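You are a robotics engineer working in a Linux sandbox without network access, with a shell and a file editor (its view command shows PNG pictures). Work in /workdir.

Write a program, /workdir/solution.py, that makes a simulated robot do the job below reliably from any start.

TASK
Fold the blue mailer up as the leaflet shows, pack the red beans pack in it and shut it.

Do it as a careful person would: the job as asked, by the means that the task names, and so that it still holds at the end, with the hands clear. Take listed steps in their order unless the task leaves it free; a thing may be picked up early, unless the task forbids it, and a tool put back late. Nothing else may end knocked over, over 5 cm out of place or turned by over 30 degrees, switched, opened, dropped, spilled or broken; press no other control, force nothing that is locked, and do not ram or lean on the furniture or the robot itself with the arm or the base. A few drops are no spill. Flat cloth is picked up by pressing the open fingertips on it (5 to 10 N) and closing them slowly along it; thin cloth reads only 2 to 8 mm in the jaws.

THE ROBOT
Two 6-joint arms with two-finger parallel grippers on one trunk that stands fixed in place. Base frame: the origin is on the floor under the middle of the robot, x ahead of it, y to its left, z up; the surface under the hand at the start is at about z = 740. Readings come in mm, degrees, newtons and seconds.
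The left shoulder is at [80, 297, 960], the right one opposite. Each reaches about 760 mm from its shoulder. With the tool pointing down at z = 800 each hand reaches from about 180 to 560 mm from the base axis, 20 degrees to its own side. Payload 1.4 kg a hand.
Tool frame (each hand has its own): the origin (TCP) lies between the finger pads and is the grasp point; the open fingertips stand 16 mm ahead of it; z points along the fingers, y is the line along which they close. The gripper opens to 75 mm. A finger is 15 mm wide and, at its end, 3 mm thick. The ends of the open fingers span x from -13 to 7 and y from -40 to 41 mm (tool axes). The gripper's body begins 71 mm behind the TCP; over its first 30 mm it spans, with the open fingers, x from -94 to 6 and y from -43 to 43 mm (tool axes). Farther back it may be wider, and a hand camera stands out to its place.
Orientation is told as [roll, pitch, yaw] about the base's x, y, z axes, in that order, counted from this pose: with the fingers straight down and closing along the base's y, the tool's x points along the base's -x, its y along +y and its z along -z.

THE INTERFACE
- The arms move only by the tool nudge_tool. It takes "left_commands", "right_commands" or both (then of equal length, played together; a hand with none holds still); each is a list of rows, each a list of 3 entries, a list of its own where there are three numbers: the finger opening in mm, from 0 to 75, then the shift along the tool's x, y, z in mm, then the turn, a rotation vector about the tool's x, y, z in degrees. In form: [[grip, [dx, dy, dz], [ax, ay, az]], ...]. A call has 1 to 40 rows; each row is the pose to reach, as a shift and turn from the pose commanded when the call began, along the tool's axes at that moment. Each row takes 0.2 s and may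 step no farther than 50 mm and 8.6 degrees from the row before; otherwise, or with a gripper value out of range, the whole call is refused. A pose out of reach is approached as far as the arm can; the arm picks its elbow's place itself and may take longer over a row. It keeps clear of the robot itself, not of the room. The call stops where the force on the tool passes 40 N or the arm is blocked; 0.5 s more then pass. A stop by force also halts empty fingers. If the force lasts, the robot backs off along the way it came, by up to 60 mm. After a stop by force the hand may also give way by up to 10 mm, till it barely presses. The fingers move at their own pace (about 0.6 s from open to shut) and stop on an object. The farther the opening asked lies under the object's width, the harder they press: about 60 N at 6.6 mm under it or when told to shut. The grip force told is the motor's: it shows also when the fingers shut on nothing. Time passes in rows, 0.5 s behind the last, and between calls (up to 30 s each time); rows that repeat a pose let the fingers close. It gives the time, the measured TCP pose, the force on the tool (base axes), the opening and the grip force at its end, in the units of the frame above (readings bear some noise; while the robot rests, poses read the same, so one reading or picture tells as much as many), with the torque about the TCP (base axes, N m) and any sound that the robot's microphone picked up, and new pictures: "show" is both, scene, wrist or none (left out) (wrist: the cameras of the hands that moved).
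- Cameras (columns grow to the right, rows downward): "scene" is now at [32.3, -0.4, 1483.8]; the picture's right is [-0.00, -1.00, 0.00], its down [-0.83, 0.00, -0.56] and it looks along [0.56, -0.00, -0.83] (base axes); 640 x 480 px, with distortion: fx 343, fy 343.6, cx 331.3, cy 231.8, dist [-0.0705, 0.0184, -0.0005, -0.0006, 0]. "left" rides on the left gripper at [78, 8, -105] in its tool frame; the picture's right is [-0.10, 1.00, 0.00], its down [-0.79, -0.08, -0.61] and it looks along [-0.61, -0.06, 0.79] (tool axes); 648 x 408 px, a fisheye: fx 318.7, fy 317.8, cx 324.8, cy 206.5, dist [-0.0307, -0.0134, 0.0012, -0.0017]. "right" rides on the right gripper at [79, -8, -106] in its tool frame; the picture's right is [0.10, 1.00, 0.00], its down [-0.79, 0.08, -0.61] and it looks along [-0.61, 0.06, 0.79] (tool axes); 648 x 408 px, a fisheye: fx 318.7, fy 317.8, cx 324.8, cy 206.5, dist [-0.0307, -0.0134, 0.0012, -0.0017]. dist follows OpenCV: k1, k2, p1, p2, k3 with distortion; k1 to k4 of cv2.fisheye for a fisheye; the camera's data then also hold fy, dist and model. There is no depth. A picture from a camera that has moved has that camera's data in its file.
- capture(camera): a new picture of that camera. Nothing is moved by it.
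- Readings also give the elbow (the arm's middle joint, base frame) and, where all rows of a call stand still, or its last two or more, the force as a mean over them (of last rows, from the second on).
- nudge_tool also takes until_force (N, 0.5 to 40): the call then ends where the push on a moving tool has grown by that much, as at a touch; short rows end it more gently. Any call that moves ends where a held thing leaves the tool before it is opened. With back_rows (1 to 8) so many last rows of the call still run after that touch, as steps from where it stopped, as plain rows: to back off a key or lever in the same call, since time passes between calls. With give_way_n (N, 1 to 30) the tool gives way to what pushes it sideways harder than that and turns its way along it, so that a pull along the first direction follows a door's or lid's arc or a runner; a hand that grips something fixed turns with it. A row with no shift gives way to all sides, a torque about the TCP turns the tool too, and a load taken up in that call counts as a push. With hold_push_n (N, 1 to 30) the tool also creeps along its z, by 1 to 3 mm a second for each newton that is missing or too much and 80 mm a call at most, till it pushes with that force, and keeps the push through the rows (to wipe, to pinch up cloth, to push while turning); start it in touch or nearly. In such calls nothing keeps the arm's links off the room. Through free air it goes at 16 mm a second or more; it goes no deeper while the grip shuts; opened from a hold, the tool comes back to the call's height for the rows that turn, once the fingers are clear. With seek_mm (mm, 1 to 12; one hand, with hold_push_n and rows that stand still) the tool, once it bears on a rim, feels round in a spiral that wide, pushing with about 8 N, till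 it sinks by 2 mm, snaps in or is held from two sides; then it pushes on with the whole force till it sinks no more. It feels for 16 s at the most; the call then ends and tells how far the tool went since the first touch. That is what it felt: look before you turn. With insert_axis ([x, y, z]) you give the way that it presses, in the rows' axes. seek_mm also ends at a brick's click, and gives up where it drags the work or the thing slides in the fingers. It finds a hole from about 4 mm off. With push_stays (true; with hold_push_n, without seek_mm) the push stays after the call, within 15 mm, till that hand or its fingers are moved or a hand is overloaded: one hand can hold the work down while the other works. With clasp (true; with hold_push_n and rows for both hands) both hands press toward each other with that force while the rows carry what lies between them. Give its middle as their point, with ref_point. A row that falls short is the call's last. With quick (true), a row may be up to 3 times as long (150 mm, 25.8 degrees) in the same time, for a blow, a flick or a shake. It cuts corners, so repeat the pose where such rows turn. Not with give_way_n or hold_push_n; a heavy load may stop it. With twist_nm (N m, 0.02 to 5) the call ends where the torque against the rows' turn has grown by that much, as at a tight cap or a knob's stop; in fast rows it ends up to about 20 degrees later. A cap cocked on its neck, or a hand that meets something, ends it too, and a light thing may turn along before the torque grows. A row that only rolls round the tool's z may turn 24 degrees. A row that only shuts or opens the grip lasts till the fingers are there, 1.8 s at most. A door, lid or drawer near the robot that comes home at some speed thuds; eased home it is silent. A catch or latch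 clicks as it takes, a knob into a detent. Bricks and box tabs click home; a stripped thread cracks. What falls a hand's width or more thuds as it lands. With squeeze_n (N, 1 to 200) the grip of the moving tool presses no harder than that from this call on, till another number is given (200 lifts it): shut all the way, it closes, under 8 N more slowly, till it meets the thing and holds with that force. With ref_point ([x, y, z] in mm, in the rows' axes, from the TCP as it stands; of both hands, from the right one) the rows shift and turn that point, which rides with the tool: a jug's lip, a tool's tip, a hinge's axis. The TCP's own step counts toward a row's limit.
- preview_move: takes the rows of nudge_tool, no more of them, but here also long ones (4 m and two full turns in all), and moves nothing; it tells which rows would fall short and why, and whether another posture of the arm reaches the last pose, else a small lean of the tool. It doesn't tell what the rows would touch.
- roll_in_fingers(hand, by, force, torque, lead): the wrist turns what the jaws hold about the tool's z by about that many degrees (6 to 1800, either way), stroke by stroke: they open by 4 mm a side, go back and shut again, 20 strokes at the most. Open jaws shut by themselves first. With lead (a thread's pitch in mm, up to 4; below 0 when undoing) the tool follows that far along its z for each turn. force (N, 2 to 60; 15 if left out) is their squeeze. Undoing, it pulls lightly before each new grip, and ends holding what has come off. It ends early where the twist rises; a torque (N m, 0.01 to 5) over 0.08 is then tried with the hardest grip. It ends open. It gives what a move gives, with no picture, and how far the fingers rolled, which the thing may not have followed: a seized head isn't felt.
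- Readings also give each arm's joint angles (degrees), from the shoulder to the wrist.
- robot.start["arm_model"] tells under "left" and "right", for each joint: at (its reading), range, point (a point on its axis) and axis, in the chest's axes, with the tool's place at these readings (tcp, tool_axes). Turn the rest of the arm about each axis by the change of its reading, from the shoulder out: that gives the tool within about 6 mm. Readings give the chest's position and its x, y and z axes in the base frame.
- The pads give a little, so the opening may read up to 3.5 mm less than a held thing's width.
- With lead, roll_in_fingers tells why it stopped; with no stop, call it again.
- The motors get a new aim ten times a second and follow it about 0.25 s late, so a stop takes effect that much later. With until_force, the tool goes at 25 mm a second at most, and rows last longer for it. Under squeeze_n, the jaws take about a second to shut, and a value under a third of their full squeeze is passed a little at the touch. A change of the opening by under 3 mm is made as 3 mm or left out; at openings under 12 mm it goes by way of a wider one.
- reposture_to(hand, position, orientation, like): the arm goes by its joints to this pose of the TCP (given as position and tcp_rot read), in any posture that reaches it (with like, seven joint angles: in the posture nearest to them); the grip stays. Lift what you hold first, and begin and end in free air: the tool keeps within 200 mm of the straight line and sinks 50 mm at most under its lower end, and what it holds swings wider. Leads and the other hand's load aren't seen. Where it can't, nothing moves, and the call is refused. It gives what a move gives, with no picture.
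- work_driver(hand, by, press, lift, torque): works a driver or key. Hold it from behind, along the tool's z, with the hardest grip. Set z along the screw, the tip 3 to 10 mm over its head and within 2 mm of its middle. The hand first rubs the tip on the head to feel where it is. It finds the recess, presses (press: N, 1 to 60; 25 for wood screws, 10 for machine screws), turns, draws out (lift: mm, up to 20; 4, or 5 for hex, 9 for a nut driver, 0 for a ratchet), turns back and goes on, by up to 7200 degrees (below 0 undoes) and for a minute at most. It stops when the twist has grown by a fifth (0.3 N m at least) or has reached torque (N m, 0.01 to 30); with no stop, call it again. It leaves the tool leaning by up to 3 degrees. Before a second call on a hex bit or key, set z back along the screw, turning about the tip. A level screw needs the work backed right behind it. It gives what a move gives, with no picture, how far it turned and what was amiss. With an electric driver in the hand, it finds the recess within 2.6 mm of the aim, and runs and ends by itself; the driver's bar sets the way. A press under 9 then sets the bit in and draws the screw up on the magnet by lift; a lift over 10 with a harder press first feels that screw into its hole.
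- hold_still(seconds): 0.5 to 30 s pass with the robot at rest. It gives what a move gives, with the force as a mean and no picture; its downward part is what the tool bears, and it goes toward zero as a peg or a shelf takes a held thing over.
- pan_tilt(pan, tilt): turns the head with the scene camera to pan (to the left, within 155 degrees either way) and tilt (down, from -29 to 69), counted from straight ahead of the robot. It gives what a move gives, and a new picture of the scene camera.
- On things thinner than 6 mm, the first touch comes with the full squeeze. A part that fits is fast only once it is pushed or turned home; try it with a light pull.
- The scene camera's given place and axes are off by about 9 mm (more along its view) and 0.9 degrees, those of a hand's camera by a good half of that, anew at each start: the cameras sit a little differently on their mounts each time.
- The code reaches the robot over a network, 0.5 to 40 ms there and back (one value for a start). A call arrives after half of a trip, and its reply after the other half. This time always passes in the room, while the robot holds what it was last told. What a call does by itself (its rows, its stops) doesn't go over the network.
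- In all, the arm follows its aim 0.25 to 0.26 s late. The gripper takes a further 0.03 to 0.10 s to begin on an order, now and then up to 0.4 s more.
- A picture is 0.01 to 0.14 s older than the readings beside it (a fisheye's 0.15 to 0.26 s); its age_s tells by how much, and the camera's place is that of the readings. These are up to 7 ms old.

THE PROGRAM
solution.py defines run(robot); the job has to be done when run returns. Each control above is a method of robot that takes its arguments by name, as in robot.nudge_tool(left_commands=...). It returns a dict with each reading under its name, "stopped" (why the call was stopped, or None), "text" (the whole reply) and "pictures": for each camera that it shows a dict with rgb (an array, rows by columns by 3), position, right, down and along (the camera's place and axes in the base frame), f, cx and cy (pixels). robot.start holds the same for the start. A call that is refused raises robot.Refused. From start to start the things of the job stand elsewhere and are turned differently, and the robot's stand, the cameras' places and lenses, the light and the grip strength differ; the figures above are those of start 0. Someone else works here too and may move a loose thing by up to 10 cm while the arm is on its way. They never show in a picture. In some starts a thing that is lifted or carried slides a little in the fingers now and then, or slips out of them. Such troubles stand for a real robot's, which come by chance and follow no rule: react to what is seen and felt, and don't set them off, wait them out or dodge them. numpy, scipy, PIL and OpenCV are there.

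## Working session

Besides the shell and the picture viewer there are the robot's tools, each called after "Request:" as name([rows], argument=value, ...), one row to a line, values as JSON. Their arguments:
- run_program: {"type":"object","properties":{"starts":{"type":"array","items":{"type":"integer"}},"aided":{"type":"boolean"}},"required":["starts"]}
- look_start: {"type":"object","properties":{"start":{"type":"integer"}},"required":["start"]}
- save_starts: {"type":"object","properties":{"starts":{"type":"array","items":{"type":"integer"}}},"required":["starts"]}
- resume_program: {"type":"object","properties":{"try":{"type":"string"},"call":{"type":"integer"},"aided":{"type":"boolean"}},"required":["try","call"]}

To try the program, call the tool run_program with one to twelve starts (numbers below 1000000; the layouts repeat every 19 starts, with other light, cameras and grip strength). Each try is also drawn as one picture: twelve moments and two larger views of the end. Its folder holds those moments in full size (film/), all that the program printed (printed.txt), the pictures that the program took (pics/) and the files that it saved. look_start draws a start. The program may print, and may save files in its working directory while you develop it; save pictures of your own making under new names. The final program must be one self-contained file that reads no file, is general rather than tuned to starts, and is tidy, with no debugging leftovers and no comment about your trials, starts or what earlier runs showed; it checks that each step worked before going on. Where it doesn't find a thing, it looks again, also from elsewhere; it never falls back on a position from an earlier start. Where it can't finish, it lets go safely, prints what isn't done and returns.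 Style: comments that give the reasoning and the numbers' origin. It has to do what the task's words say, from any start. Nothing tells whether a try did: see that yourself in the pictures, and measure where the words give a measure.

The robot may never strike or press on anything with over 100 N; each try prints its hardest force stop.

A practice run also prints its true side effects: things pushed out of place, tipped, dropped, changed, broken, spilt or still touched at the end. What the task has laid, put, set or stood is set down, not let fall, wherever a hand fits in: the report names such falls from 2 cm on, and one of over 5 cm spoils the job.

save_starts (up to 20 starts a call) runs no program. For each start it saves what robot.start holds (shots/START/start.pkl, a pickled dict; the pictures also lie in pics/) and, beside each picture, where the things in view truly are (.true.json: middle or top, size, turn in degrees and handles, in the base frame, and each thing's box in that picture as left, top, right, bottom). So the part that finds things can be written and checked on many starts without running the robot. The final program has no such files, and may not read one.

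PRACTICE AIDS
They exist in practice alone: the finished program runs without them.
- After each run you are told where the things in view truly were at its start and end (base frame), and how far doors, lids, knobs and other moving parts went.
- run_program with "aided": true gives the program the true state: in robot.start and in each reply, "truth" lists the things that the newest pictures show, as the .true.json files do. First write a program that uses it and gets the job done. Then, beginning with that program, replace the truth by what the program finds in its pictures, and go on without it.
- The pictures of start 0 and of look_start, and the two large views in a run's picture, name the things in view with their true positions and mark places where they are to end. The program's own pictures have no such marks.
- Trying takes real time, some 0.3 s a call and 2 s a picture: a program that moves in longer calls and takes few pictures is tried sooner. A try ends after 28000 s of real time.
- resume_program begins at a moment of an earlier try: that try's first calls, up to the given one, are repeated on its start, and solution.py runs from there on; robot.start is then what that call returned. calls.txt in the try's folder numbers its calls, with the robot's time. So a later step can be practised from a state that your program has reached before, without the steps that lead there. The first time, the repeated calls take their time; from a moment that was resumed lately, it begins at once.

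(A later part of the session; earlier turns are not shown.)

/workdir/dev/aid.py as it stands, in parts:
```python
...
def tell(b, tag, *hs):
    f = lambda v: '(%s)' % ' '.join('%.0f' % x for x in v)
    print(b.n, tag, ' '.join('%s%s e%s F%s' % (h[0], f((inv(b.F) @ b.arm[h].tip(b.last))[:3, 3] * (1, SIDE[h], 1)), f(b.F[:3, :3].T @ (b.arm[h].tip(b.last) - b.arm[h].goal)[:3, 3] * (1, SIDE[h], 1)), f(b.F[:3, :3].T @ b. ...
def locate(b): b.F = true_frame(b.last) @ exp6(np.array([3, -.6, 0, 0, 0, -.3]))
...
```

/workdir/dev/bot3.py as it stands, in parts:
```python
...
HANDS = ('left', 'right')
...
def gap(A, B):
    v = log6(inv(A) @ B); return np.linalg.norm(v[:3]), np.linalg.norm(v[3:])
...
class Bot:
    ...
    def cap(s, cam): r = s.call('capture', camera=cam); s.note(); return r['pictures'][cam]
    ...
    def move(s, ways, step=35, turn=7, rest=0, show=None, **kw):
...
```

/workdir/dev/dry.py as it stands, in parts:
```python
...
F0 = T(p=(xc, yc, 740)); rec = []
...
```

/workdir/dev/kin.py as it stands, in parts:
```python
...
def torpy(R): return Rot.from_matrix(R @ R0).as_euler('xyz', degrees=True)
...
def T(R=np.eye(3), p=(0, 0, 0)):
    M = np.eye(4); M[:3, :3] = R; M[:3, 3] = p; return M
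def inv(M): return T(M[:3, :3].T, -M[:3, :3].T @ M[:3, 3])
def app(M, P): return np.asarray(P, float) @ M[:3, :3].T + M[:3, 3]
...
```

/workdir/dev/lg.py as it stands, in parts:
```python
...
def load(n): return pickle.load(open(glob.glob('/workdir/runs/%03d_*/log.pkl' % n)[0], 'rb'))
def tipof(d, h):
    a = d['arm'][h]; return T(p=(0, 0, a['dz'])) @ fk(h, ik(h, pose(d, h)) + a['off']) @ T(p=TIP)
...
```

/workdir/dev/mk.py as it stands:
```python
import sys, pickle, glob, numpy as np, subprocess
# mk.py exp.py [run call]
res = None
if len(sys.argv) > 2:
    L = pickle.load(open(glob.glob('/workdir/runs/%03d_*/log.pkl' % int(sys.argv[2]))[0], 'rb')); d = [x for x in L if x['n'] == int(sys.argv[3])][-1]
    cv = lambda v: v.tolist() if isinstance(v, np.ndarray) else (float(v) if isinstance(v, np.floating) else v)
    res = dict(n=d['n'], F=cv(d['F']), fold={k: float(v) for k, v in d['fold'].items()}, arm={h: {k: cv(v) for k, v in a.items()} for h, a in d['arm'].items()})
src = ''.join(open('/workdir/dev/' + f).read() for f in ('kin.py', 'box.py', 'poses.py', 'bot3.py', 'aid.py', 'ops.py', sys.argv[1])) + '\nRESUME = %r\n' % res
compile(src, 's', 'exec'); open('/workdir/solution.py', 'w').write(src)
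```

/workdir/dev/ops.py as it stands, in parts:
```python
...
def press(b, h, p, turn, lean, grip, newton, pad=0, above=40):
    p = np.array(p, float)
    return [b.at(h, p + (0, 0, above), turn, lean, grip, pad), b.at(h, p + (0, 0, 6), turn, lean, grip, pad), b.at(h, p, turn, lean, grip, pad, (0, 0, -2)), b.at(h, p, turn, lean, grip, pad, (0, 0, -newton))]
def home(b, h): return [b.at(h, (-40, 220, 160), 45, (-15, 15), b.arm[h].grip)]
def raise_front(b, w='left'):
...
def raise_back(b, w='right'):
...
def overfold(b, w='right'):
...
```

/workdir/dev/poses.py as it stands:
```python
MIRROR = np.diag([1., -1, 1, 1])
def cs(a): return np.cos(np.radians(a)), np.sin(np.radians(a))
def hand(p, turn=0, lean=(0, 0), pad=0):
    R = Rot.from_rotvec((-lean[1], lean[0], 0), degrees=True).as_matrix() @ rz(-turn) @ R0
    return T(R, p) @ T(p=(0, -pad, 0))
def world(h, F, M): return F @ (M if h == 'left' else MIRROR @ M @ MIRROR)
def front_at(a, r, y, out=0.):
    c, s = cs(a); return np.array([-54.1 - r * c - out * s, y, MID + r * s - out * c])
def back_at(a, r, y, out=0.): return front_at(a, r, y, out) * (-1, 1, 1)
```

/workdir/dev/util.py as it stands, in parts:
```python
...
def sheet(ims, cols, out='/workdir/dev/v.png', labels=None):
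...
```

```bash
cd /workdir/dev; cat geo.py dry.py lg.py vis.py util.py; cat e3.py
```

```text
from util import *
from scipy.spatial import ConvexHull
exec(open('/workdir/dev/box.py').read())
def panel_points(poly):
    P = np.array(poly, float); pts = []
    for a, b in zip(P, np.roll(P, -1, 0)): pts += list(np.linspace(a, b, int(np.linalg.norm(b - a) / 2.5) + 2))
    g = np.stack(np.meshgrid(np.arange(P[:, 0].min(), P[:, 0].max(), 4.), np.arange(P[:, 1].min(), P[:, 1].max(), 4.)), -1).reshape(-1, 2)
    pts += [p for p in g if cv2.pointPolygonTest(P.astype(np.float32), (float(p[0]), float(p[1])), False) > 0]
    return np.c_[np.array(pts), np.full(len(pts), MID)]
PP = {k: panel_points(v[2]) for k, v in PANELS.items()}
def boxv(x, y, z): return np.array([(a, b, c) for a in x for b in y for c in z], float)
def cyl(c, r, z): return np.array([(c[0] + r * np.cos(t), c[1] + r * np.sin(t), k) for t in np.arange(12) * np.pi / 6 for k in z])
def sec(z, x0, t): return [(6, 0, z), (6, t, z), (x0, 0, z), (x0, t, z)]
FING = {'tip': np.array(sec(16, -5, 2) + sec(-8, -30, 7.5), float), 'fing': np.array(sec(-8, -30, 7.5) + sec(-36, -66, 17), float), 'base': np.array(sec(-36, -66, 17) + sec(-48, -96, 25) + sec(-62, -96, 25), float)}
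BODY = {'plate': boxv((-96, 6), (-45, 45), (-62, -90)), 'motor': cyl((-44, 0), 30, (-88, -190)), 'cam': boxv((71, 99), (-22, 22), (-107, -137)), 'stalk': boxv((-16, 80), (-14, 14), (-119, -129))}
_H = {}
def hull(k, V):
    if k not in _H: h = ConvexHull(V); _H[k] = (np.unique(np.round(h.equations, 6), axis=0), h.simplices, V)
    return _H[k]
def hand_parts(h, M, g, arm=True):
    """M: fingertip-middle pose (base frame). -> name: (pose, hull)"""
    M = M @ T(p=(-.5, 0, -16)); out = {}
    for k, V in FING.items():
        out[k + '+'] = (M @ T(p=(0, g / 2, 0)), hull(k + '+', V)); out[k + '-'] = (M @ T(p=(0, -g / 2, 0)), hull(k + '-', V * (1, -1, 1)))
    for k, V in BODY.items(): out[k] = (M, hull(k, V))
    q = ik(h, M)
    if arm and not np.isnan(q[0]):
        L = links(h, q)
        out['j5'] = (L[3], hull('j5', boxv((-75, 30), (-32, 32), (-35, 105))))
        out['fore'] = (L[2], hull('fore', boxv((-90, -30), (-35, 35), (0, 245))))
    return out
def dist(part, P):
    M, (E, _, _) = part; X = app(inv(M), P); return (X @ E[:, :3].T + E[:, 3]).max(1).min()
def surf(part):
    M, (_, S, V) = part; w = np.array([(a, b, 4 - a - b) for a in range(5) for b in range(5 - a)]) / 4
    return app(M, np.einsum('wk,skd->swd', w, V[S]).reshape(-1, 3))
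def clear(h, M, g, F, fold, other=None, extra=None):
    parts = hand_parts(h, M, g); fr = frames(fold); out = {}
    obs = {k: app(F @ fr[k], P) for k, P in PP.items()}
    if extra: obs.update(extra)
    for k, p in parts.items():
        V = app(p[0], p[1][2]); out[k, 'table'] = V[:, 2].min() - 740; c = V.mean(0); r = np.linalg.norm(V - c, axis=1).max()
        S = surf(p); out[k, 'beam'] = np.max([S[:, 0] - 150, 787 - S[:, 2], S[:, 2] - 850], 0).min()
        for n, P in obs.items():
            P = P[np.linalg.norm(P - c, axis=1) < r + 25]
            if len(P): out[k, n] = dist(p, P) - (MID if n in PP else 0)
    if other:
        O = np.vstack([surf(p) for p in hand_parts(*other).values()])
        for k, p in parts.items(): out[k, 'other'] = dist(p, O)
    return out
def draw(F, fold, hands, az=-150, el=30, k=1.3, size=(520, 440), centre=(0, 0, 70)):
    V = (rz(az) @ ry(-el)); V = np.array([V[:, 1], -V[:, 2], V[:, 0]]); tris = []; fr = frames(fold); Fi = inv(F)
    for n, (_, _, poly) in PANELS.items():
        P = np.array(poly, float); P = app(fr[n], np.c_[P, np.full(len(P), MID)]); c = P.mean(0)
        for a, b in zip(P, np.roll(P, -1, 0)): tris.append((np.array([c, a, b]), (70, 120, 220)))
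    for i, (h, M, g) in enumerate(hands):
        for n, (X, (_, S, Vt)) in hand_parts(h, M, g).items():
            W = app(Fi @ X, Vt)
            for s in S: tris.append((W[s], (200, 120, 90) if h == 'left' else (120, 190, 110)))
    im = np.full((size[1], size[0], 3), 235, np.uint8); Z = np.full(im.shape[:2], -1e9); X, Y = np.meshgrid(np.arange(size[0]), np.arange(size[1]))
    for P, col in tris:
        Q = (P - centre) @ V.T; n = np.cross(Q[1] - Q[0], Q[2] - Q[0]); n /= np.linalg.norm(n) + 1e-9
        if abs(n[2]) < .01: continue
        uv = Q[:, :2] * k + np.array(size) / 2; m = np.zeros(im.shape[:2], np.uint8); cv2.fillConvexPoly(m, np.round(uv).astype(np.int32), 1); m = m > 0
        z = Q[0, 2] - (n[0] * (X[m] - uv[0, 0]) + n[1] * (Y[m] - uv[0, 1])) / k / n[2]; z = np.clip(z, Q[:, 2].min(), Q[:, 2].max()); ok = z > Z[m]; idx = (Y[m][ok], X[m][ok])
        Z[idx] = z[ok]; im[idx] = np.array(col) * (.45 + .55 * abs(n @ (.3, -.5, .81)))
    return im
def report(tag, h, seq, F, other=None, extra=None, lim=8):
    """seq: list of (M, g, fold)"""
    worst = {}; mg = []
    for i, (M, g, fold) in enumerate(seq):
        mg.append(margin(h, M @ T(p=(-.5, 0, -16))))
        for k, v in clear(h, M, g, F, fold, other, extra).items():
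            if v < worst.get(k, (1e9,))[0]: worst[k] = (v, i)
    near = sorted((v, i, k) for k, (v, i) in worst.items() if v < (lim if k[1] != 'other' else 25))
    print('%s: joint margin %.0f@%d; ' % (tag, min(mg), np.argmin(mg)) + ', '.join('%s/%s %.0f@%d' % (*k, v, i) for v, i, k in near[:10]))
# dry run of solution.py against the clearance model: dry.py [xc yc] [tag to draw]
from geo import *
import io, contextlib
ns = {}; exec(open('/workdir/solution.py').read(), ns)
xc, yc = (float(v) for v in sys.argv[1:3]) if len(sys.argv) > 2 else (330, 60)
F0 = T(p=(xc, yc, 740)); rec = []
class DBot(ns['Bot']):
    def trace(s, h, M, g, cmd): rec.append((s.tag, h, M, g, dict(s.fold), s.F.copy(), (ns['OTHER'][h], s.arm[ns['OTHER'][h]].goal, s.arm[ns['OTHER'][h]].grip), cmd @ T(p=(.5, 0, 16))))
    def save(s): pass
    def note(s):
        for h, a in s.arm.items():
            M = fk(h, a.joints(a.goal) - a.off); s.last[h + '_position'] = M[:3, 3]; s.last[h + '_tcp_rot'] = torpy(M[:3, :3])
class Fake:
    Bot = DBot; clock = 0
    def __init__(s): s.start = pickle.load(open('/workdir/shots/18/start.pkl', 'rb'))
    def __getattr__(s, n):
        def f(**kw):
            Fake.clock += .5 + kw.get('seconds', 0) + .2 * len(kw.get('left_commands', kw.get('right_commands', [])))
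            return dict(text='', stopped=None, pictures=dict(scene=None, left=None, right=None))
        return f
def loc(b): b.F = F0.copy()
ns['Bot'] = DBot; ns['locate'] = loc; ns['tell'] = lambda *a: None; ns['DRY'] = True
if ns['RESUME']: F0 = np.array(ns['RESUME']['F'])
ns['run'](Fake()); print('sim time %.0f' % Fake.clock)
groups = {}
for r in rec: groups.setdefault((r[0], r[1]), []).append(r)
for (tag, h), rs in groups.items():
    worst = {}; mg = [margin(h, r[2] @ T(p=(-.5, 0, -16))) for r in rs]
    for i, r in enumerate(rs):
        c = clear(h, r[2], r[3], r[5], r[4], r[6], ns.get('EXTRA'))
        for k, p in hand_parts(h, r[7], r[3]).items():
            S = surf(p); c[k, 'beam'] = min(c[k, 'beam'], np.max([S[:, 0] - 150, 787 - S[:, 2], S[:, 2] - 850], 0).min(), np.maximum(np.hypot(S[:, 0] - 60, S[:, 1] - 300 * SIDE[h]) - 58, S[:, 2] - 1010).min())
        for k, v in c.items():
            k = (k[0].rstrip('+-'), k[1])
            if v < worst.get(k, (1e9,))[0]: worst[k] = (v, i)
    near = sorted((v, i, k) for k, (v, i) in worst.items() if v < (5 if k[1] not in ('other', 'beam') else 20) and k != ('tip', 'table') and k != ('tip', 'floor'))
    print('%s %s n%d J%.0f: ' % (tag, h[0], len(rs), min(mg)) + ', '.join('%s/%s %.0f@%d' % (*k, v, i) for v, i, k in near[:7]))
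if len(sys.argv) > 3:
    rs = [r for r in rec if r[0] == sys.argv[3]]; idx = [int(v) for v in sys.argv[5:]]
    sheet([draw(rs[i][5], rs[i][4], [rs[i][1:4], rs[i][6]], float(sys.argv[4]), k=1.) for i in idx], 3)
from util import *
exec(open('/workdir/dev/box.py').read()); exec(open('/workdir/dev/poses.py').read()); exec(open('/workdir/dev/bot3.py').read())
def load(n): return pickle.load(open(glob.glob('/workdir/runs/%03d_*/log.pkl' % n)[0], 'rb'))
def tipof(d, h):
    a = d['arm'][h]; return T(p=(0, 0, a['dz'])) @ fk(h, ik(h, pose(d, h)) + a['off']) @ T(p=TIP)
def film(n, idx, cols=3):
    f = sorted(glob.glob(glob.glob('/workdir/runs/%03d_*' % n)[0] + '/film/*.png')); sheet([np.array(Image.open(f[i]).convert('RGB'))[:, 60:580] for i in idx], cols, labels=[f[i].split('/')[-1] for i in idx])
def pics(n, names, cols=3, crop=(150, 400, 150, 450), k=1.7):
    d = glob.glob('/workdir/runs/%03d_*' % n)[0]; ims = []
    for x in names:
        im = np.array(Image.open(d + '/pics/%s.png' % x).convert('RGB'))
        im = cv2.resize(im[crop[0]:crop[1], crop[2]:crop[3]], None, fx=k, fy=k, interpolation=cv2.INTER_CUBIC) if 'scene' in x else cv2.resize(im[::-1, ::-1], None, fx=.8, fy=.8, interpolation=cv2.INTER_AREA)
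        ims.append((255 * (im / 255.) ** .7).astype(np.uint8))
    sheet(ims, cols, labels=names)
from scipy.ndimage import map_coordinates
CARD = 2.8
HALF = [(-116.7, 12.1), (-116.6, 94.5), None, (-114.2, 97.5), (-112.9, 119.7), (-98.7, 144.4), (-61.3, 144.4), None, (-55.0, 144.8), (-54.9, 161.9), None, (-51.0, 163.9), (-47.9, 227.3), None, (-46.3, 228.5), (-38.2, 228.5), None, (-17.1, 228.5), (17.1, 228.5), None, (38.2, 228.5), (46.3, 228.5), None, (47.9, 227.3), (51.0, 163.9), None, (54.9, 161.9), (55.0, 144.8), None, (61.3, 144.4), (98.7, 144.4), (112.9, 119.7), (114.1, 100.5), None, (123.7, 101.8), (130.9, 113.2), (141.7, 124.5), (163.5, 140.2), (195.5, 140.3), (213.2, 90.8), None, (223.2, 81.9), (258.0, 81.8), (267.5, 78.7), (274.2, 71.7), (277.5, 62.0), (277.6, 0.0)]
def samples(half, gap=5.):
    P, N = [], []
    for a, b in zip(half, half[1:]):
        if a is None or b is None: continue
        a, b = np.array(a, float), np.array(b, float); l = np.linalg.norm(b - a); n = int(round((l - 2) / gap))
        for k in range(n):
            p = a + (b - a) * (k + .5) / n; d = (b - a) / l
            for s in (1, -1): P.append((p[0], s * p[1], 0)); N.append((-d[1], s * d[0], 0))
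    return np.array(P), np.array(N)
def blueness(c):
    if 'blue' not in c:
        im = cv2.GaussianBlur(c['rgb'].astype(np.float32), (0, 0), .7)
        c['blue'] = (im[..., 2] - im[..., 0]) / (im[..., 2] + im[..., 0] + 25); c['diff'] = im[..., 2] - im[..., 0]; c['lum'] = im.max(2)
    return c['blue']
def at(img, uv): return map_coordinates(img, [uv[..., 1], uv[..., 0]], order=1, cval=0.)
def edges(c, C, P, N, reach):
    blue = blueness(c); P = P.copy()
    P[:, 2] = np.where(((C[:3, 3] - P) * N).sum(1) > 0, 0.6, CARD)
    uv = project(c, C, P); t = project(c, C, P + np.cross(N, (0, 0, 1.))) - uv
    n = np.c_[-t[:, 1], t[:, 0]]; n /= np.linalg.norm(n, axis=1, keepdims=True) + 1e-9
    n *= np.sign(((project(c, C, P + N) - uv) * n).sum(1))[:, None]
    k = np.arange(-reach - 3, reach + 3.1, .5); U = uv[:, None] + k[None, :, None] * n[:, None]
    B, D = at(blue, U), at(c['diff'], U)
    ok = (B[:, :-12] > .15) & (B[:, 12:] < -.06) & (at(c['lum'], U)[:, 12:] > 70)
    g = (D[:, 4:-8] - D[:, 8:-4]) * ok
    i = np.argmax(g * (1 - .3 * np.abs(k[6:-6]) / reach), 1); r = np.arange(len(P)); good = g[r, i] > 10
    j = np.clip(i[:, None] + np.arange(-4, 5), 0, g.shape[1] - 1); w = np.maximum(np.take_along_axis(D[:, 5:-7] - D[:, 7:-5], j, 1), 0) ** 2 + 1e-9
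    off = (w * k[6:-6][j]).sum(1) / w.sum(1)
    return P[good], (uv + off[:, None] * n)[good], n[good], good
def fit_camera(c, C, P, N, reaches=(24, 12, 6, 3, 2)):
    for reach in reaches:
        Q, uv, n, good = edges(c, C, P, N, reach)
        if len(Q) < 20: return C, 0, 9, None
        for _ in range(4):
            f = lambda X: ((project(c, X, Q) - uv) * n).sum(1)
            e = f(C); J = np.stack([(f(C @ exp6(d * .01)) - e) / .01 for d in np.eye(6)], 1)
            w = 1 / (1 + (e / (reach / 4)) ** 2); H = J.T @ (J * w[:, None])
            C = C @ exp6(-np.linalg.solve(H + 1e-3 * np.eye(6), J.T @ (w * e)))
    return C, int((abs(e) < 1).sum()), float(np.median(abs(e))), H
def coarse(c, C, P, N, span=7):
    blue = blueness(c); m = cv2.GaussianBlur((blue > .2).astype(np.float32), (0, 0), 3); w = cv2.GaussianBlur(((blue < -.08) & (c['lum'] > 70)).astype(np.float32), (0, 0), 3)
    best = (-1e9, None); d = np.radians(1) * c['f']; g = np.stack(np.meshgrid(*[np.arange(-span, span + .1, 1.)] * 2), -1).reshape(-1, 2)
    for roll in np.arange(-span, span + .1, 2.):
        X = C @ exp6(np.array([0, 0, 0, 0, 0, roll])); a, b = project(c, X, P[::3] - 6 * N[::3]), project(c, X, P[::3] + 6 * N[::3])
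        s = (at(m, a + d * g[:, None]) * at(w, b + d * g[:, None])).sum(1); i = np.argmax(s)
        if s[i] > best[0]: best = (s[i], X @ exp6(np.array([0, 0, 0, g[i, 1], -g[i, 0], 0])))
    return best[1]
import sys, json, pickle, glob; sys.path.insert(0, '/workdir/dev')
from kin import *
from PIL import Image
def loadpic(p):
    c = json.load(open(p + '.json')); c['rgb'] = np.array(Image.open(p + '.png').convert('RGB')); return c
def topview(c, C, F, x0, x1, y0, y1, k=2, z=0):
    xs = np.arange(x1, x0, -1 / k); ys = np.arange(y1, y0, -1 / k)
    X, Y = np.meshgrid(xs, ys, indexing='ij'); uv = project(c, C, app(F, np.stack([X, Y, 0 * X + z], -1))).astype(np.float32)
    return cv2.remap(c['rgb'], uv[..., 0], uv[..., 1], cv2.INTER_CUBIC)
def sheet(ims, cols, out='/workdir/dev/v.png', labels=None):
    h = max(i.shape[0] for i in ims); w = max(i.shape[1] for i in ims); n = (len(ims) + cols - 1) // cols
    W = np.zeros((h * n, w * cols, 3), np.uint8)
    for i, im in enumerate(ims):
        im = np.ascontiguousarray(im).copy()
        if labels: cv2.putText(im, str(labels[i]), (3, 14), 0, .5, (255, 0, 255), 1, cv2.LINE_AA)
        W[h * (i // cols):h * (i // cols) + im.shape[0], w * (i % cols):w * (i % cols) + im.shape[1]] = im
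    Image.fromarray(W).save(out)
def run(robot):
    b = Bot(robot); F = cal18(b); t0 = time.time()
    try: work(b, F)
    finally: b.save(); print('real', time.time() - t0)
def cs(a): return np.cos(np.radians(a)), np.sin(np.radians(a))
def work(b, F):
    L = lambda p, t=-35: F @ T(rx(t) @ R0, p)
    g = 40; W = F[:3, :3]
    Rr = lambda p, t=35, g=g: F @ T(rx(t) @ R0, np.array(p) + (0, 0, -4.)) @ T(p=(0, g / 2, 0))
    f = lambda a, P=4, Q=1: W @ (0, P * cs(a)[0] + Q * cs(a)[1], -P * cs(a)[1] + Q * cs(a)[0])
    arc = lambda a, r, t, y0=-164, g=g, z0=.5: Rr((0, y0 - r * cs(a)[0], z0 + r * cs(a)[1]), t, g)
    def push(a, r, d, t, y0=-164, z0=1.5, g=g):
        if a < 90 - t: return Rr((0, y0 - r * cs(a)[0] + d * cs(t)[1], z0 + r * cs(a)[1] - d * cs(t)[0]), t, g)
        return arc(a, r - d, t, y0, g, z0)
    b.go(L((0, 20, 60)), Rr((0, -242, 60), 8), gl=0, gr=g); b.go(L((0, 20, 2)), Rr((0, -242, 0), 8), step=10); b.go(fl=(0, 0, -16), fr=(0, 0, -3))
    b.go(right=Rr((0, -227, 0), 8), step=5); b.go(fr=W @ (0, 6, -2))
    A = np.arange(5, 61, 5)
    b.go(right=[arc(a, 64, 8 - .6 * a) for a in A], fr=[f(a, 6, 2 * min(a / 30, 1)) for a in A])
    b.go(right=[arc(45, 64, -20), arc(35, 70, -10), arc(30, 85, 5), Rr((0, -236, 8), 20)], fr=[f(45, 5, 0), (0, 0, 0)], show='scene'); tell(b, F, 'free', ['right'])
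    for a0, a1 in ((25, 95), (105, 145), (155, 165), (170, 180)):
        A = np.arange(a0, a1 + 1, 10)
        b.go(right=[push(a, 64, 15, 20, z0=1.5 + a / 25) for a in A], fr=[f(a, 1, 2) for a in A]); tell(b, F, 'roll%d' % a1, ['right'])
    b.go(fr=(0, 0, -6), show='wrist'); tell(b, F, 'press', ['right']); b.cap('scene')
    b.last = b.r.hold_still(seconds=5)
    b.go(right=[push(a, 64, 15, 20, z0=1.5 + a / 25) for a in np.arange(170, 80, -15)] + [Rr((0, -185, 50), 20)], fr=(0, 0, 0), gr=75); tell(b, F, 'free', ['right'])
    g = 75
    b.go(right=[Rr((0, -180, 30), 10, g), Rr((0, -178, 1), 10, g)], step=10); b.go(right=Rr((0, -168, 1), 10, g), fr=W @ (0, 5, 0), step=5); tell(b, F, 'at fold', ['right'])
    for a0, a1 in ((5, 35), (45, 65), (75, 95)):
        A = np.arange(a0, a1 + 1, 10)
        b.go(right=[push(a + 5 * (1 - a / 90), 68 - a / 25, 6 + a / 10, 10 + a / 6, -98, g=g) for a in A], fr=[f(a, 5 * (1 - a / 90), 2) for a in A]); tell(b, F, 'root%d' % a1, ['right'])
    b.cap('scene'); b.cap('right')
    for g, t, z in ((50, 25, 47), (45, 10, 40), (42, 0, 28), (30, 0, 22), (20, 0, 20), (12, 0, 20), (5, 0, 20)):
        b.go(right=Rr((0, -100, z), t, max(g, 10)), gr=g, fr=W @ (0, 2, 0), hold=2, squeeze_n=15); tell(b, F, 'pinch%d %s %s' % (g, b.last['right_opening'], b.last['right_finger_force']), ['right'])
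    b.cap('right')
    b.go(gr=40, fr=(0, 0, 0), hold=3); b.go(right=Rr((0, -115, 100), 0, 40), show='both'); tell(b, F, 'free', ['right'])
```

View /workdir/start0/pics/000_scene.png

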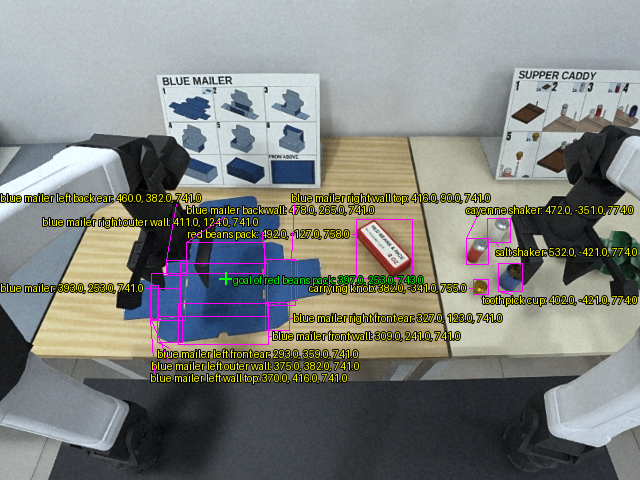

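View /workdir/dev/leaf.png

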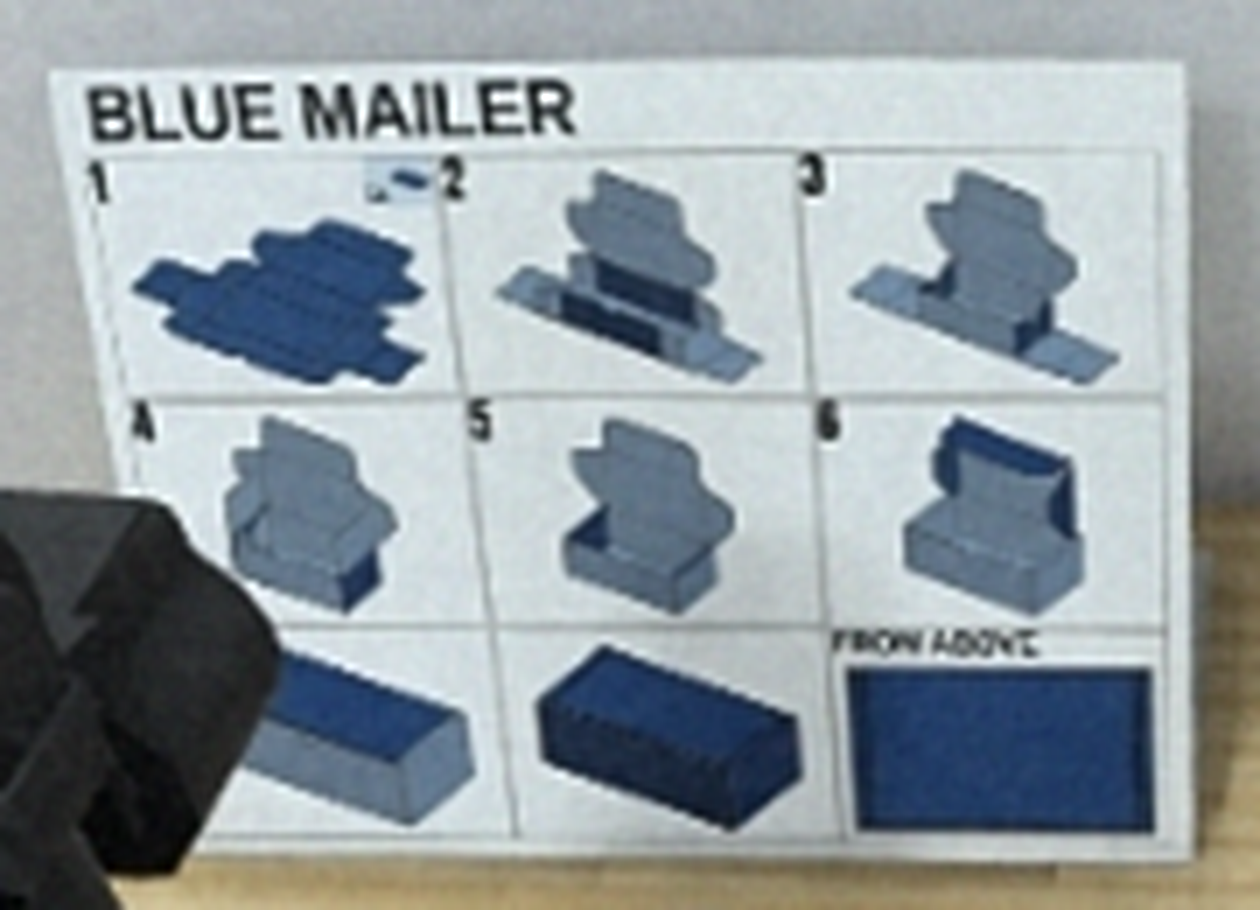

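```bash
cd /workdir/dev; cat >> ops.py <<'EOF'
def slide(b, F1, spots, newton=6.):
    b.tag = 'slide'; F0 = b.F
    b.move({h: press(b, h, (*p, 3), turn, lean, 0, newton, above=50) for h, (p, turn, lean) in spots.items()}); tell(b, 'pressed', *spots)
    ways = {}
    for h in spots:
        A = b.arm[h].goal; B = T(p=(F1 @ inv(F0) @ A)[:3, 3] - A[:3, 3]) @ A; d = (B - A)[:3, 3]; d = d / max(np.linalg.norm(d), 8)
        f = newton * (.55 * d - (0, 0, 1))
        ways[h] = [(A, 0, f), (B, 0, f), (B, 0, f)]
    b.F = F1; b.move(ways, step=12, show='scene'); tell(b, 'slid', *spots)
    b.move({h: [(w[-1][0], 0, w[-1][2] * k) for k in (.75, .5, .25, 0)] + [(T(p=(0, 0, z)) @ w[-1][0], 0, np.zeros(3)) for z in (4, 60)] for h, w in ways.items()}, show='scene'); tell(b, 'lifted', *spots)
EOF
cat > e5.py <<'EOF'
def work(b):
    b.tag = 'drag'
    b.move({h: home(b, h) for h in HANDS})
    for _ in range(3):
        slide(b, T(p=(338, 60, 740)), {h: ((20, 130), 45, (0, 10)) for h in HANDS}); locate(b)
        d = gap(b.F, T(p=(338, 60, 740))); print(d)
        if d[0] < 6 and d[1] < 2: break
    b.move({h: home(b, h) for h in HANDS})
    raise_front(b); b.cap('scene'); locate(b)
    raise_back(b); locate(b)
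    overfold(b)
EOF
python3 mk.py e5.py && python3 dry.py 338 60; python3 -c "import mujoco" ; nproc; free -g | head -2
```

```text
(np.float64(0.0), np.float64(0.0))
real 0
sim time 90
drag l n10 J13: 
drag r n10 J11: 
slide l n24 J41: tip/outerL -1@7
slide r n24 J45: tip/outerR -0@7
front0 l n24 J39: tip/front 2@19
front0 r n15 J48: tip/back 4@10
front1 l n28 J41: tip/front -2@1
front1 r n16 J47: tip/back 4@0
tip l n12 J21: fing/front -8@9, tip/front -4@8, base/front -1@10, base/beam 19@11
under r n14 J36: 
lift r n14 J39: tip/tuck -4@6, fing/tuck -1@6, cam/wingR 2@12
lift l n7 J24: fing/front -8@0, tip/front -5@5, base/front -1@0
unrock l n10 J32: tip/front -4@0, fing/front -2@4
side l n15 J23: tip/innerL -0@8
over r n28 J39: 
to front r n20 J41: tip/front -2@19
fover r n22 J42: tip/front -2@1
away r n20 J46: 
away l n20 J23: tip/innerL -0@0
2
               total        used        free      shared  buff/cache   available
Mem:               3           0           3           0           0           3
```

```bash
python3 -c "import mujoco; print(mujoco.__version__)" 2>&1 | tail -1; pip list 2>/dev/null | head -60; which gcc g++ cc
```

```text
3.10.0which: no gcc in (/usr/local/sbin:/usr/local/bin:/usr/sbin:/usr/bin:/sbin:/bin)
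which: no g++ in (/usr/local/sbin:/usr/local/bin:/usr/sbin:/usr/bin:/sbin:/bin)
which: no cc in (/usr/local/sbin:/usr/local/bin:/usr/sbin:/usr/bin:/sbin:/bin)
```

Request:
run_program(starts=[18], aided=true)

```text
start 18: the program ran to its end; ended at 97 s after 42 calls; force stops 0; side effects: none; picture: runs/018_start18/film.png
truly, at the start (base frame, mm): blue mailer middle [321.0, 96.0, 741.0], turned -74.0 degrees; red beans pack middle [412.0, -306.0, 758.0], turned -111.0 degrees; blue mailer inside top [325.0, 97.0, 743.0], turned -74.0 degrees; carrying knob middle [332.0, -491.0, 755.0], turned -90.0 degrees; blue mailer left outer wall middle [287.0, 221.0, 741.0], turned to -0.0 degrees (shut 90.0, open 0.0); toothpick cup middle [352.0, -571.0, 774.0], turned -90.0 degrees; blue mailer front wall middle [239.0, 73.0, 741.0], turned to 0.0 degrees (shut 90.0, open 0.0); blue mailer left front ear middle [209.0, 188.0, 741.0], turned to -0.0 degrees (shut 90.0, open 0.0); blue mailer back wall middle [404.0, 119.0, 741.0], turned to -0.0 degrees (shut 90.0, open 0.0); blue mailer left back ear middle [371.0, 233.0, 741.0], turned to 0.0 degrees (shut 90.0, open 0.0); blue mailer left wall top middle [277.0, 255.0, 741.0], turned to 0.0 degrees (shut 90.0, open 0.0); cayenne shaker middle [422.0, -501.0, 774.0], turned -90.0 degrees; blue mailer left inner wall middle [268.0, 288.0, 741.0], turned to 0.0 degrees (shut 90.0, open 0.0); blue mailer right outer wall middle [356.0, -29.0, 741.0], turned to -0.0 degrees (shut 90.0, open 0.0); blue mailer lid middle [485.0, 141.0, 741.0], turned to -0.0 degrees (shut 90.0, open 0.0); blue mailer left lid wing middle [455.0, 247.0, 741.0], turned to 0.0 degrees (shut 90.0, open 0.0)
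truly, at the end (base frame, mm): blue mailer middle [337.0, 62.0, 742.0], turned -89.0 degrees; red beans pack middle [412.0, -306.0, 758.0], turned -111.0 degrees; blue mailer inside top [341.0, 62.0, 743.0], turned -89.0 degrees; blue mailer right inner wall middle [341.0, -138.0, 742.0], turned to -0.0 degrees (shut 90.0, open 0.0); blue mailer left inner wall middle [333.0, 261.0, 742.0], turned to 0.1 degrees (shut 90.0, open 0.0); blue mailer right wall top middle [340.0, -103.0, 742.0], turned to 0.1 degrees (shut 90.0, open 0.0); blue mailer left wall top middle [333.0, 226.0, 742.0], turned to -0.1 degrees (shut 90.0, open 0.0); blue mailer right outer wall middle [340.0, -68.0, 742.0], turned to 0.1 degrees (shut 90.0, open 0.0); blue mailer left outer wall middle [334.0, 192.0, 742.0], turned to 0.0 degrees (shut 90.0, open 0.0); blue mailer right front ear middle [255.0, -59.0, 742.0], turned to 0.2 degrees (shut 90.0, open 0.0); blue mailer left front ear middle [250.0, 178.0, 742.0], turned to 0.2 degrees (shut 90.0, open 0.0); blue mailer left back ear middle [418.0, 182.0, 742.0], turned to 0.0 degrees (shut 90.0, open 0.0); blue mailer right back ear middle [423.0, -55.0, 742.0], turned to 0.0 degrees (shut 90.0, open 0.0); blue mailer front wall middle [252.0, 60.0, 742.0], turned to -0.0 degrees (shut 90.0, open 0.0); blue mailer left lid wing middle [504.0, 175.0, 742.0], turned to 0.0 degrees (shut 90.0, open 0.0); blue mailer right lid wing middle [509.0, -45.0, 742.0], turned to 0.0 degrees (shut 90.0, open 0.0)
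truly, parts that move: blue mailer left outer wall turns from 90 (shut) to 0 (open) degrees: -0 at the start, -0 to 0.6 on the way, 0 at the end; blue mailer front wall turns from 90 (shut) to 0 (open) degrees: 0 at the start, 0 to 9.7 on the way, -0 at the end; blue mailer left front ear turns from 90 (shut) to 0 (open) degrees: -0 at the start, -0 to 0.2 on the way, 0.2 at the end; blue mailer back wall turns from 90 (shut) to 0 (open) degrees: -0 at the start, -0 to 3.1 on the way, 0 at the end; blue mailer left back ear turns from 90 (shut) to 0 (open) degrees: 0 at the start, 0 to 0 on the way, 0 at the end; blue mailer left wall top turns from 90 (shut) to 0 (open) degrees: 0 at the start, -0.1 to 0.1 on the way, -0.1 at the end; blue mailer left inner wall turns from 90 (shut) to 0 (open) degrees: 0 at the start, 0 to 0.1 on the way, 0.1 at the end; blue mailer right outer wall turns from 90 (shut) to 0 (open) degrees: -0 at the start, -0 to 0.6 on the way, 0.1 at the end
2 pressed l(16 132 2) e(-4 2 -1) F(-1 2 10) r(18 131 2) e(-2 1 -1) F(-2 2 9) | M(321 96 741)16 t0 
3 slid l(19 131 2) e(-1 1 -1) F(-6 2 6) r(20 132 3) e(-0 2 -0) F(2 -4 5) | M(332 67 742)5 t0 
4 lifted l(19 131 64) e(-1 1 1) F(-0 0 -2) r(21 130 63) e(1 0 0) F(1 -2 -2) | 
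(np.float64(7.291225908744379), np.float64(4.7))
5 pressed l(17 131 2) e(-3 1 -1) F(-2 1 7) r(18 131 3) e(-2 1 -0) F(-0 -0 6) | M(332 67 741)5 t0 
6 slid l(19 130 2) e(-1 0 -1) F(-4 3 6) r(18 133 3) e(-2 3 -0) F(4 -3 6) | M(335 61 742)1 t0 
7 lifted l(20 129 64) e(-0 -1 1) F(-3 2 -3) r(21 132 62) e(1 2 -1) F(-2 1 -2) | M(336 61 742)1 t0 
(np.float64(1.106724485637611), np.float64(0.7000000000000001))
11 edge l(-83 26 3) e(4 1 0) F(-8 1 1) | M(336 61 741)1 t0 
12 arc l(-79 25 23) e(4 0 -1) F(-8 -2 -4) | M(337 61 744)1 t3 bw=3 fw=10 
13 arc l(-39 12 50) e(33 -13 9) F(3 -5 -1) | M(337 61 741)1 t0 bw=0 fw=0 
14 arc l(-28 16 56) e(29 -9 7) F(1 -3 -1) | 
15 arc l(-10 20 54) e(23 -5 4) F(-4 2 -0) | 
17 free l(-95 25 76) e(3 -0 0) F(1 -2 -1) | 
20 tipped l(-52 61 13) e(-9 13 -4) F(-1 5 28) | M(337 62 742)1 t0 
21 under r(230 62 74) e(-0 -0 0) F(-5 1 3) | 
22 touch r(203 60 116) e(-3 -2 -1) F(4 -1 -2) | 
23 rocked l(-49 63 1) e(-8 18 -2) F(-6 0 28) | M(337 62 741)1 t0 
24 up r(55 64 189) e(-9 2 -3) F(4 -1 -1) | 
26 down r(218 62 97) e(-1 -0 -0) F(-5 1 1) | 
27 let go l(-32 45 84) e(1 -1 1) F(-2 -0 -2) | M(337 62 742)1 t0 
29 over r(41 62 189) e(-6 -0 -2) F(6 -2 -1) | 
30 over r(-48 67 91) e(-10 5 -7) F(1 1 2) | 
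31 over r(-59 70 20) e(-6 8 -9) F(-0 -1 2) | 
33 held r(-59 70 19) e(-7 8 -10) F(1 0 2) | 
34 free r(90 170 190) e(0 -0 0) F(-5 -0 -1) | 
36 fover r(-18 -41 59) e(24 -1 6) F(0 -1 0) | 
37 fover r(-6 -34 29) e(12 6 -5) F(-2 6 -0) | 
38 fover r(-8 -30 6) e(-2 10 -6) F(-0 -1 5) | 
40 held r(-8 -30 6) e(-2 10 -6) F(-0 -0 5) | 
42 free r(-42 220 160) e(-2 -0 0) F(1 -2 0) | 
real 195
```

```bash
cd /workdir/dev; ls ../runs/018_start18/pics | head -50; cat ../runs/018_start18/calls.txt | sed -n 8,16p | cut -c1-200
```

```text
000_left.json
000_left.png
000_right.json
000_right.png
000_scene.json
000_scene.png
004_scene.json
004_scene.png
005_scene.json
005_scene.png
007_scene.json
007_scene.png
008_scene.json
008_scene.png
014_left.json
014_left.png
015_left.json
015_left.png
016_left.json
016_left.png
018_left.json
018_left.png
020_left.json
020_left.png
023_scene.json
023_scene.png
024_left.json
024_left.png
024_scene.json
024_scene.png
025_right.json
025_right.png
025_scene.json
025_scene.png
027_left.json
027_left.png
027_scene.json
027_scene.png
028_scene.json
028_scene.png
030_scene.json
030_scene.png
031_scene.json
031_scene.png
033_scene.json
033_scene.png
034_scene.json
034_scene.png
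035_scene.json
035_scene.png
8 16.0 s nudge_tool
9 18.3 s nudge_tool
10 21.8 s nudge_tool
11 23.4 s nudge_tool
12 24.9 s nudge_tool
13 26.2 s nudge_tool
14 27.3 s nudge_tool
15 28.9 s nudge_tool
16 31.4 s hold_still
```

View /workdir/runs/018_start18/film.png

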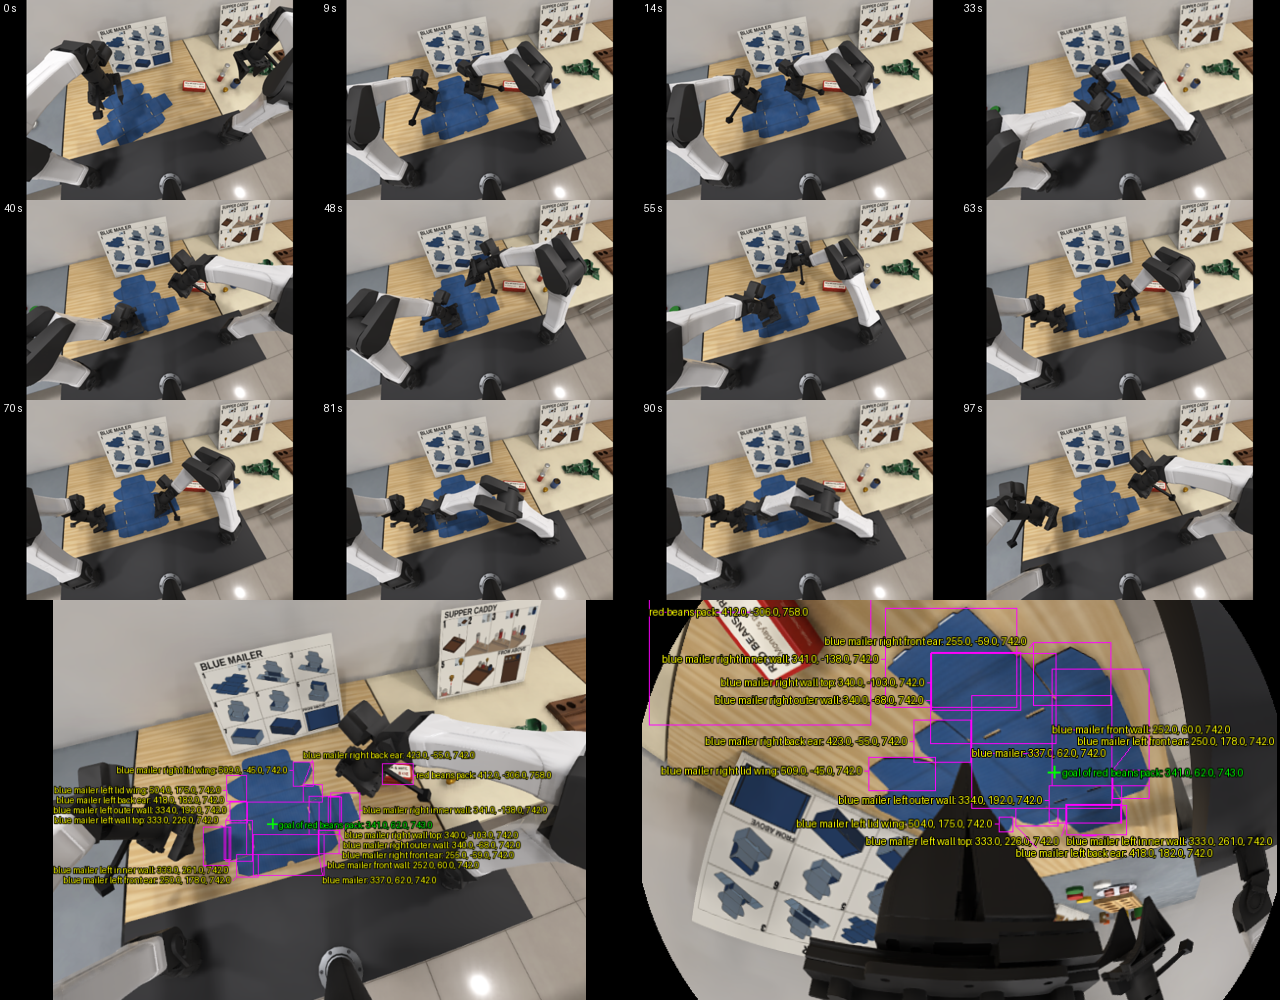

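```bash
cd /workdir/dev; python3 - <<'EOF'
from lg import *
ims=[]
for x in ('014_left','015_left'):
    im=np.array(Image.open('/workdir/runs/018_start18/pics/%s.png'%x).convert('RGB'))[::-1,::-1]
    ims.append((255*(im/255.)**.55).astype(np.uint8))
sheet(ims,2)
L=load(18)
for d in L:
    if 9<=d['n']<=13:
        for h in HANDS:
            M=inv(d['F'])@tipof(d,h); G_=inv(d['F'])@d['arm'][h]['goal']
            print(d['n'],h,M[:3,3],G_[:3,3],torpy(M[:3,:3]),torpy(G_[:3,:3]),d[h+'_ft_force'],d[h+'_opening'], 'pad',app(M,(0,30,0)) if h=='left' else '')
EOF
```

```text
9 left [-96.1  31.   71.4] [-96.1  30.2  72.3] [  4.7  -9.8 -90.5] [  4.5 -10.  -90.4] [-0.7, 1.2, 0.5] 59.5 pad [-66.2  31.2  73.9]
9 right [ -38.1 -219.5  159.5] [ -40. -220.  160.] [ -0.1 -21.3  45.4] [  0.  -21.2  45. ] [2.1, 1.8, -0.2] 0.0 pad 
10 left [-94.8  27.5   1.9] [-94.1  25.    2.4] [  4.3   0.4 -89.8] [  4.5   0.  -90. ] [-0.7, 0.1, 5.6] 59.5 pad [-64.9  27.6   4.1]
10 right [40.9 19.6  0.8] [45. 25.  5.] [ 38.9 -18.   38.1] [ 39.9 -19.6  37.8] [-4.0, -2.7, 20.7] 0.0 pad 
11 left [-82.6  25.5   2.5] [-86.1  25.    2.4] [  5.2   0.2 -90.3] [  4.5   0.  -90. ] [-8.5, 0.5, 0.9] 60.2 pad [-52.7  25.4   5.2]
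11 right [40.1 20.1  0.9] [45. 25.  5.] [ 39.2 -17.9  37.9] [ 39.9 -19.6  37.8] [-1.9, -1.9, 19.4] 0.0 pad 
12 left [-79.3  25.1  23. ] [-83.   25.   23.8] [  5.4   0.2 -90.6] [  4.5   0.  -90. ] [-8.4, -2.1, -4.5] 60.2 pad [-49.5  24.8  25.9]
12 right [40.8 20.4  1.5] [45. 25.  5.] [ 39.5 -18.   37.8] [ 39.9 -19.6  37.8] [-1.8, -1.2, 20.1] 0.0 pad 
13 left [-39.   12.   49.8] [-72.1  25.1  41. ] [ 12.   -7.4 -90.9] [  4.5  -5.  -90.2] [2.9, -4.7, -1.1] 59.5 pad [-9.7 12.3 56. ]
13 right [40.7 20.7  1. ] [45. 25.  5.] [ 39.8 -17.9  37.5] [ 39.9 -19.6  37.8] [-1.7, -1.6, 19.8] 0.0 pad 
```

View /workdir/dev/v.png

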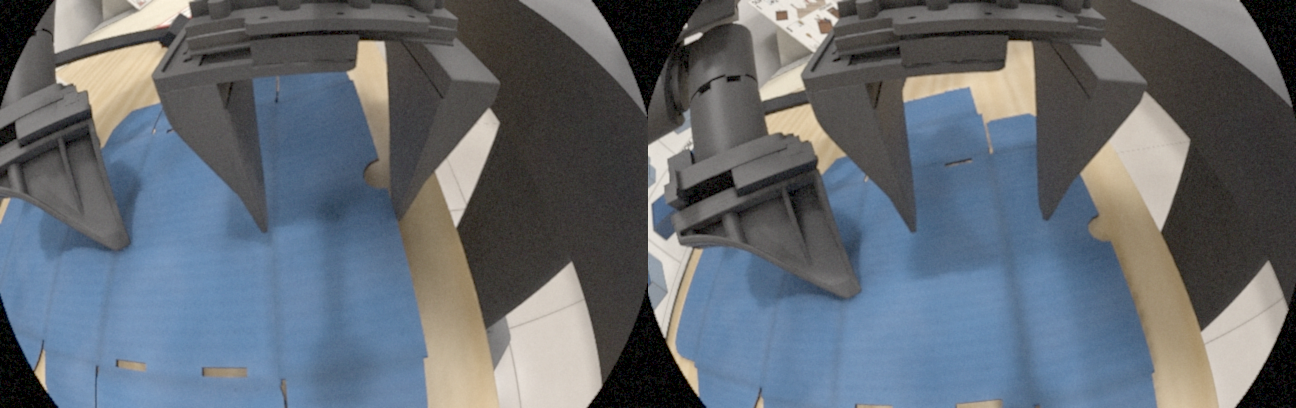

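```bash
cd /workdir/dev
cat > e7.py <<'EOF'
def work(b):
    w, h = 'left', 'right'; b.tag = 'front1'
    at = lambda p, lx=-4.5, f=(0, 0, 0), g=60: b.at(w, p, 90, (lx, 0), g, -1, f)
    hold = lambda fx: b.at(h, (45, -25, 5), 45, (12, 42), 0, 0, (fx, 0, -26))
    b.move({w: [at((-116, 25, 0), f=(1, 0, -3)), at((-116, 25, 0), f=(11, 0, -2))], h: [hold(0), hold(-4)]}, step=6); tell(b, 'edge', w, h)
    def arc(a):
        Q = 3.7 * min(a / 15, 1); P = 11; c, s = cs(a)
        return at(front_at(a, 62.6, 25) - (0, 0, 1.4), -4.5 + .4 * a, (P * c + Q * s, 0, Q * c - P * s))
    b.move({w: [arc(a) for a in range(4, 33, 4)]}, show='wrist'); tell(b, 'arc', w, h)
    b.move({w: [arc(a) for a in range(36, 49, 4)]}, show='wrist'); tell(b, 'arc', w, h)
    b.move({w: [at(front_at(a, 62.6, 25), -4.5 + .4 * a, (f, 0, 0)) for a, f in ((40, 5), (30, 2), (25, 0))] + [at((-122, 25, 30))]}, show='wrist'); tell(b, 'free', w)
EOF
python3 mk.py e7.py 18 10 && python3 dry.py
```

```text
real 0
sim time 7
front1 l n23 J37: tip/front -2@1, j5/other -1@16, base/other 15@14, plate/other 16@15, fing/other 18@14
front1 r n5 J48: tip/back 4@0
```

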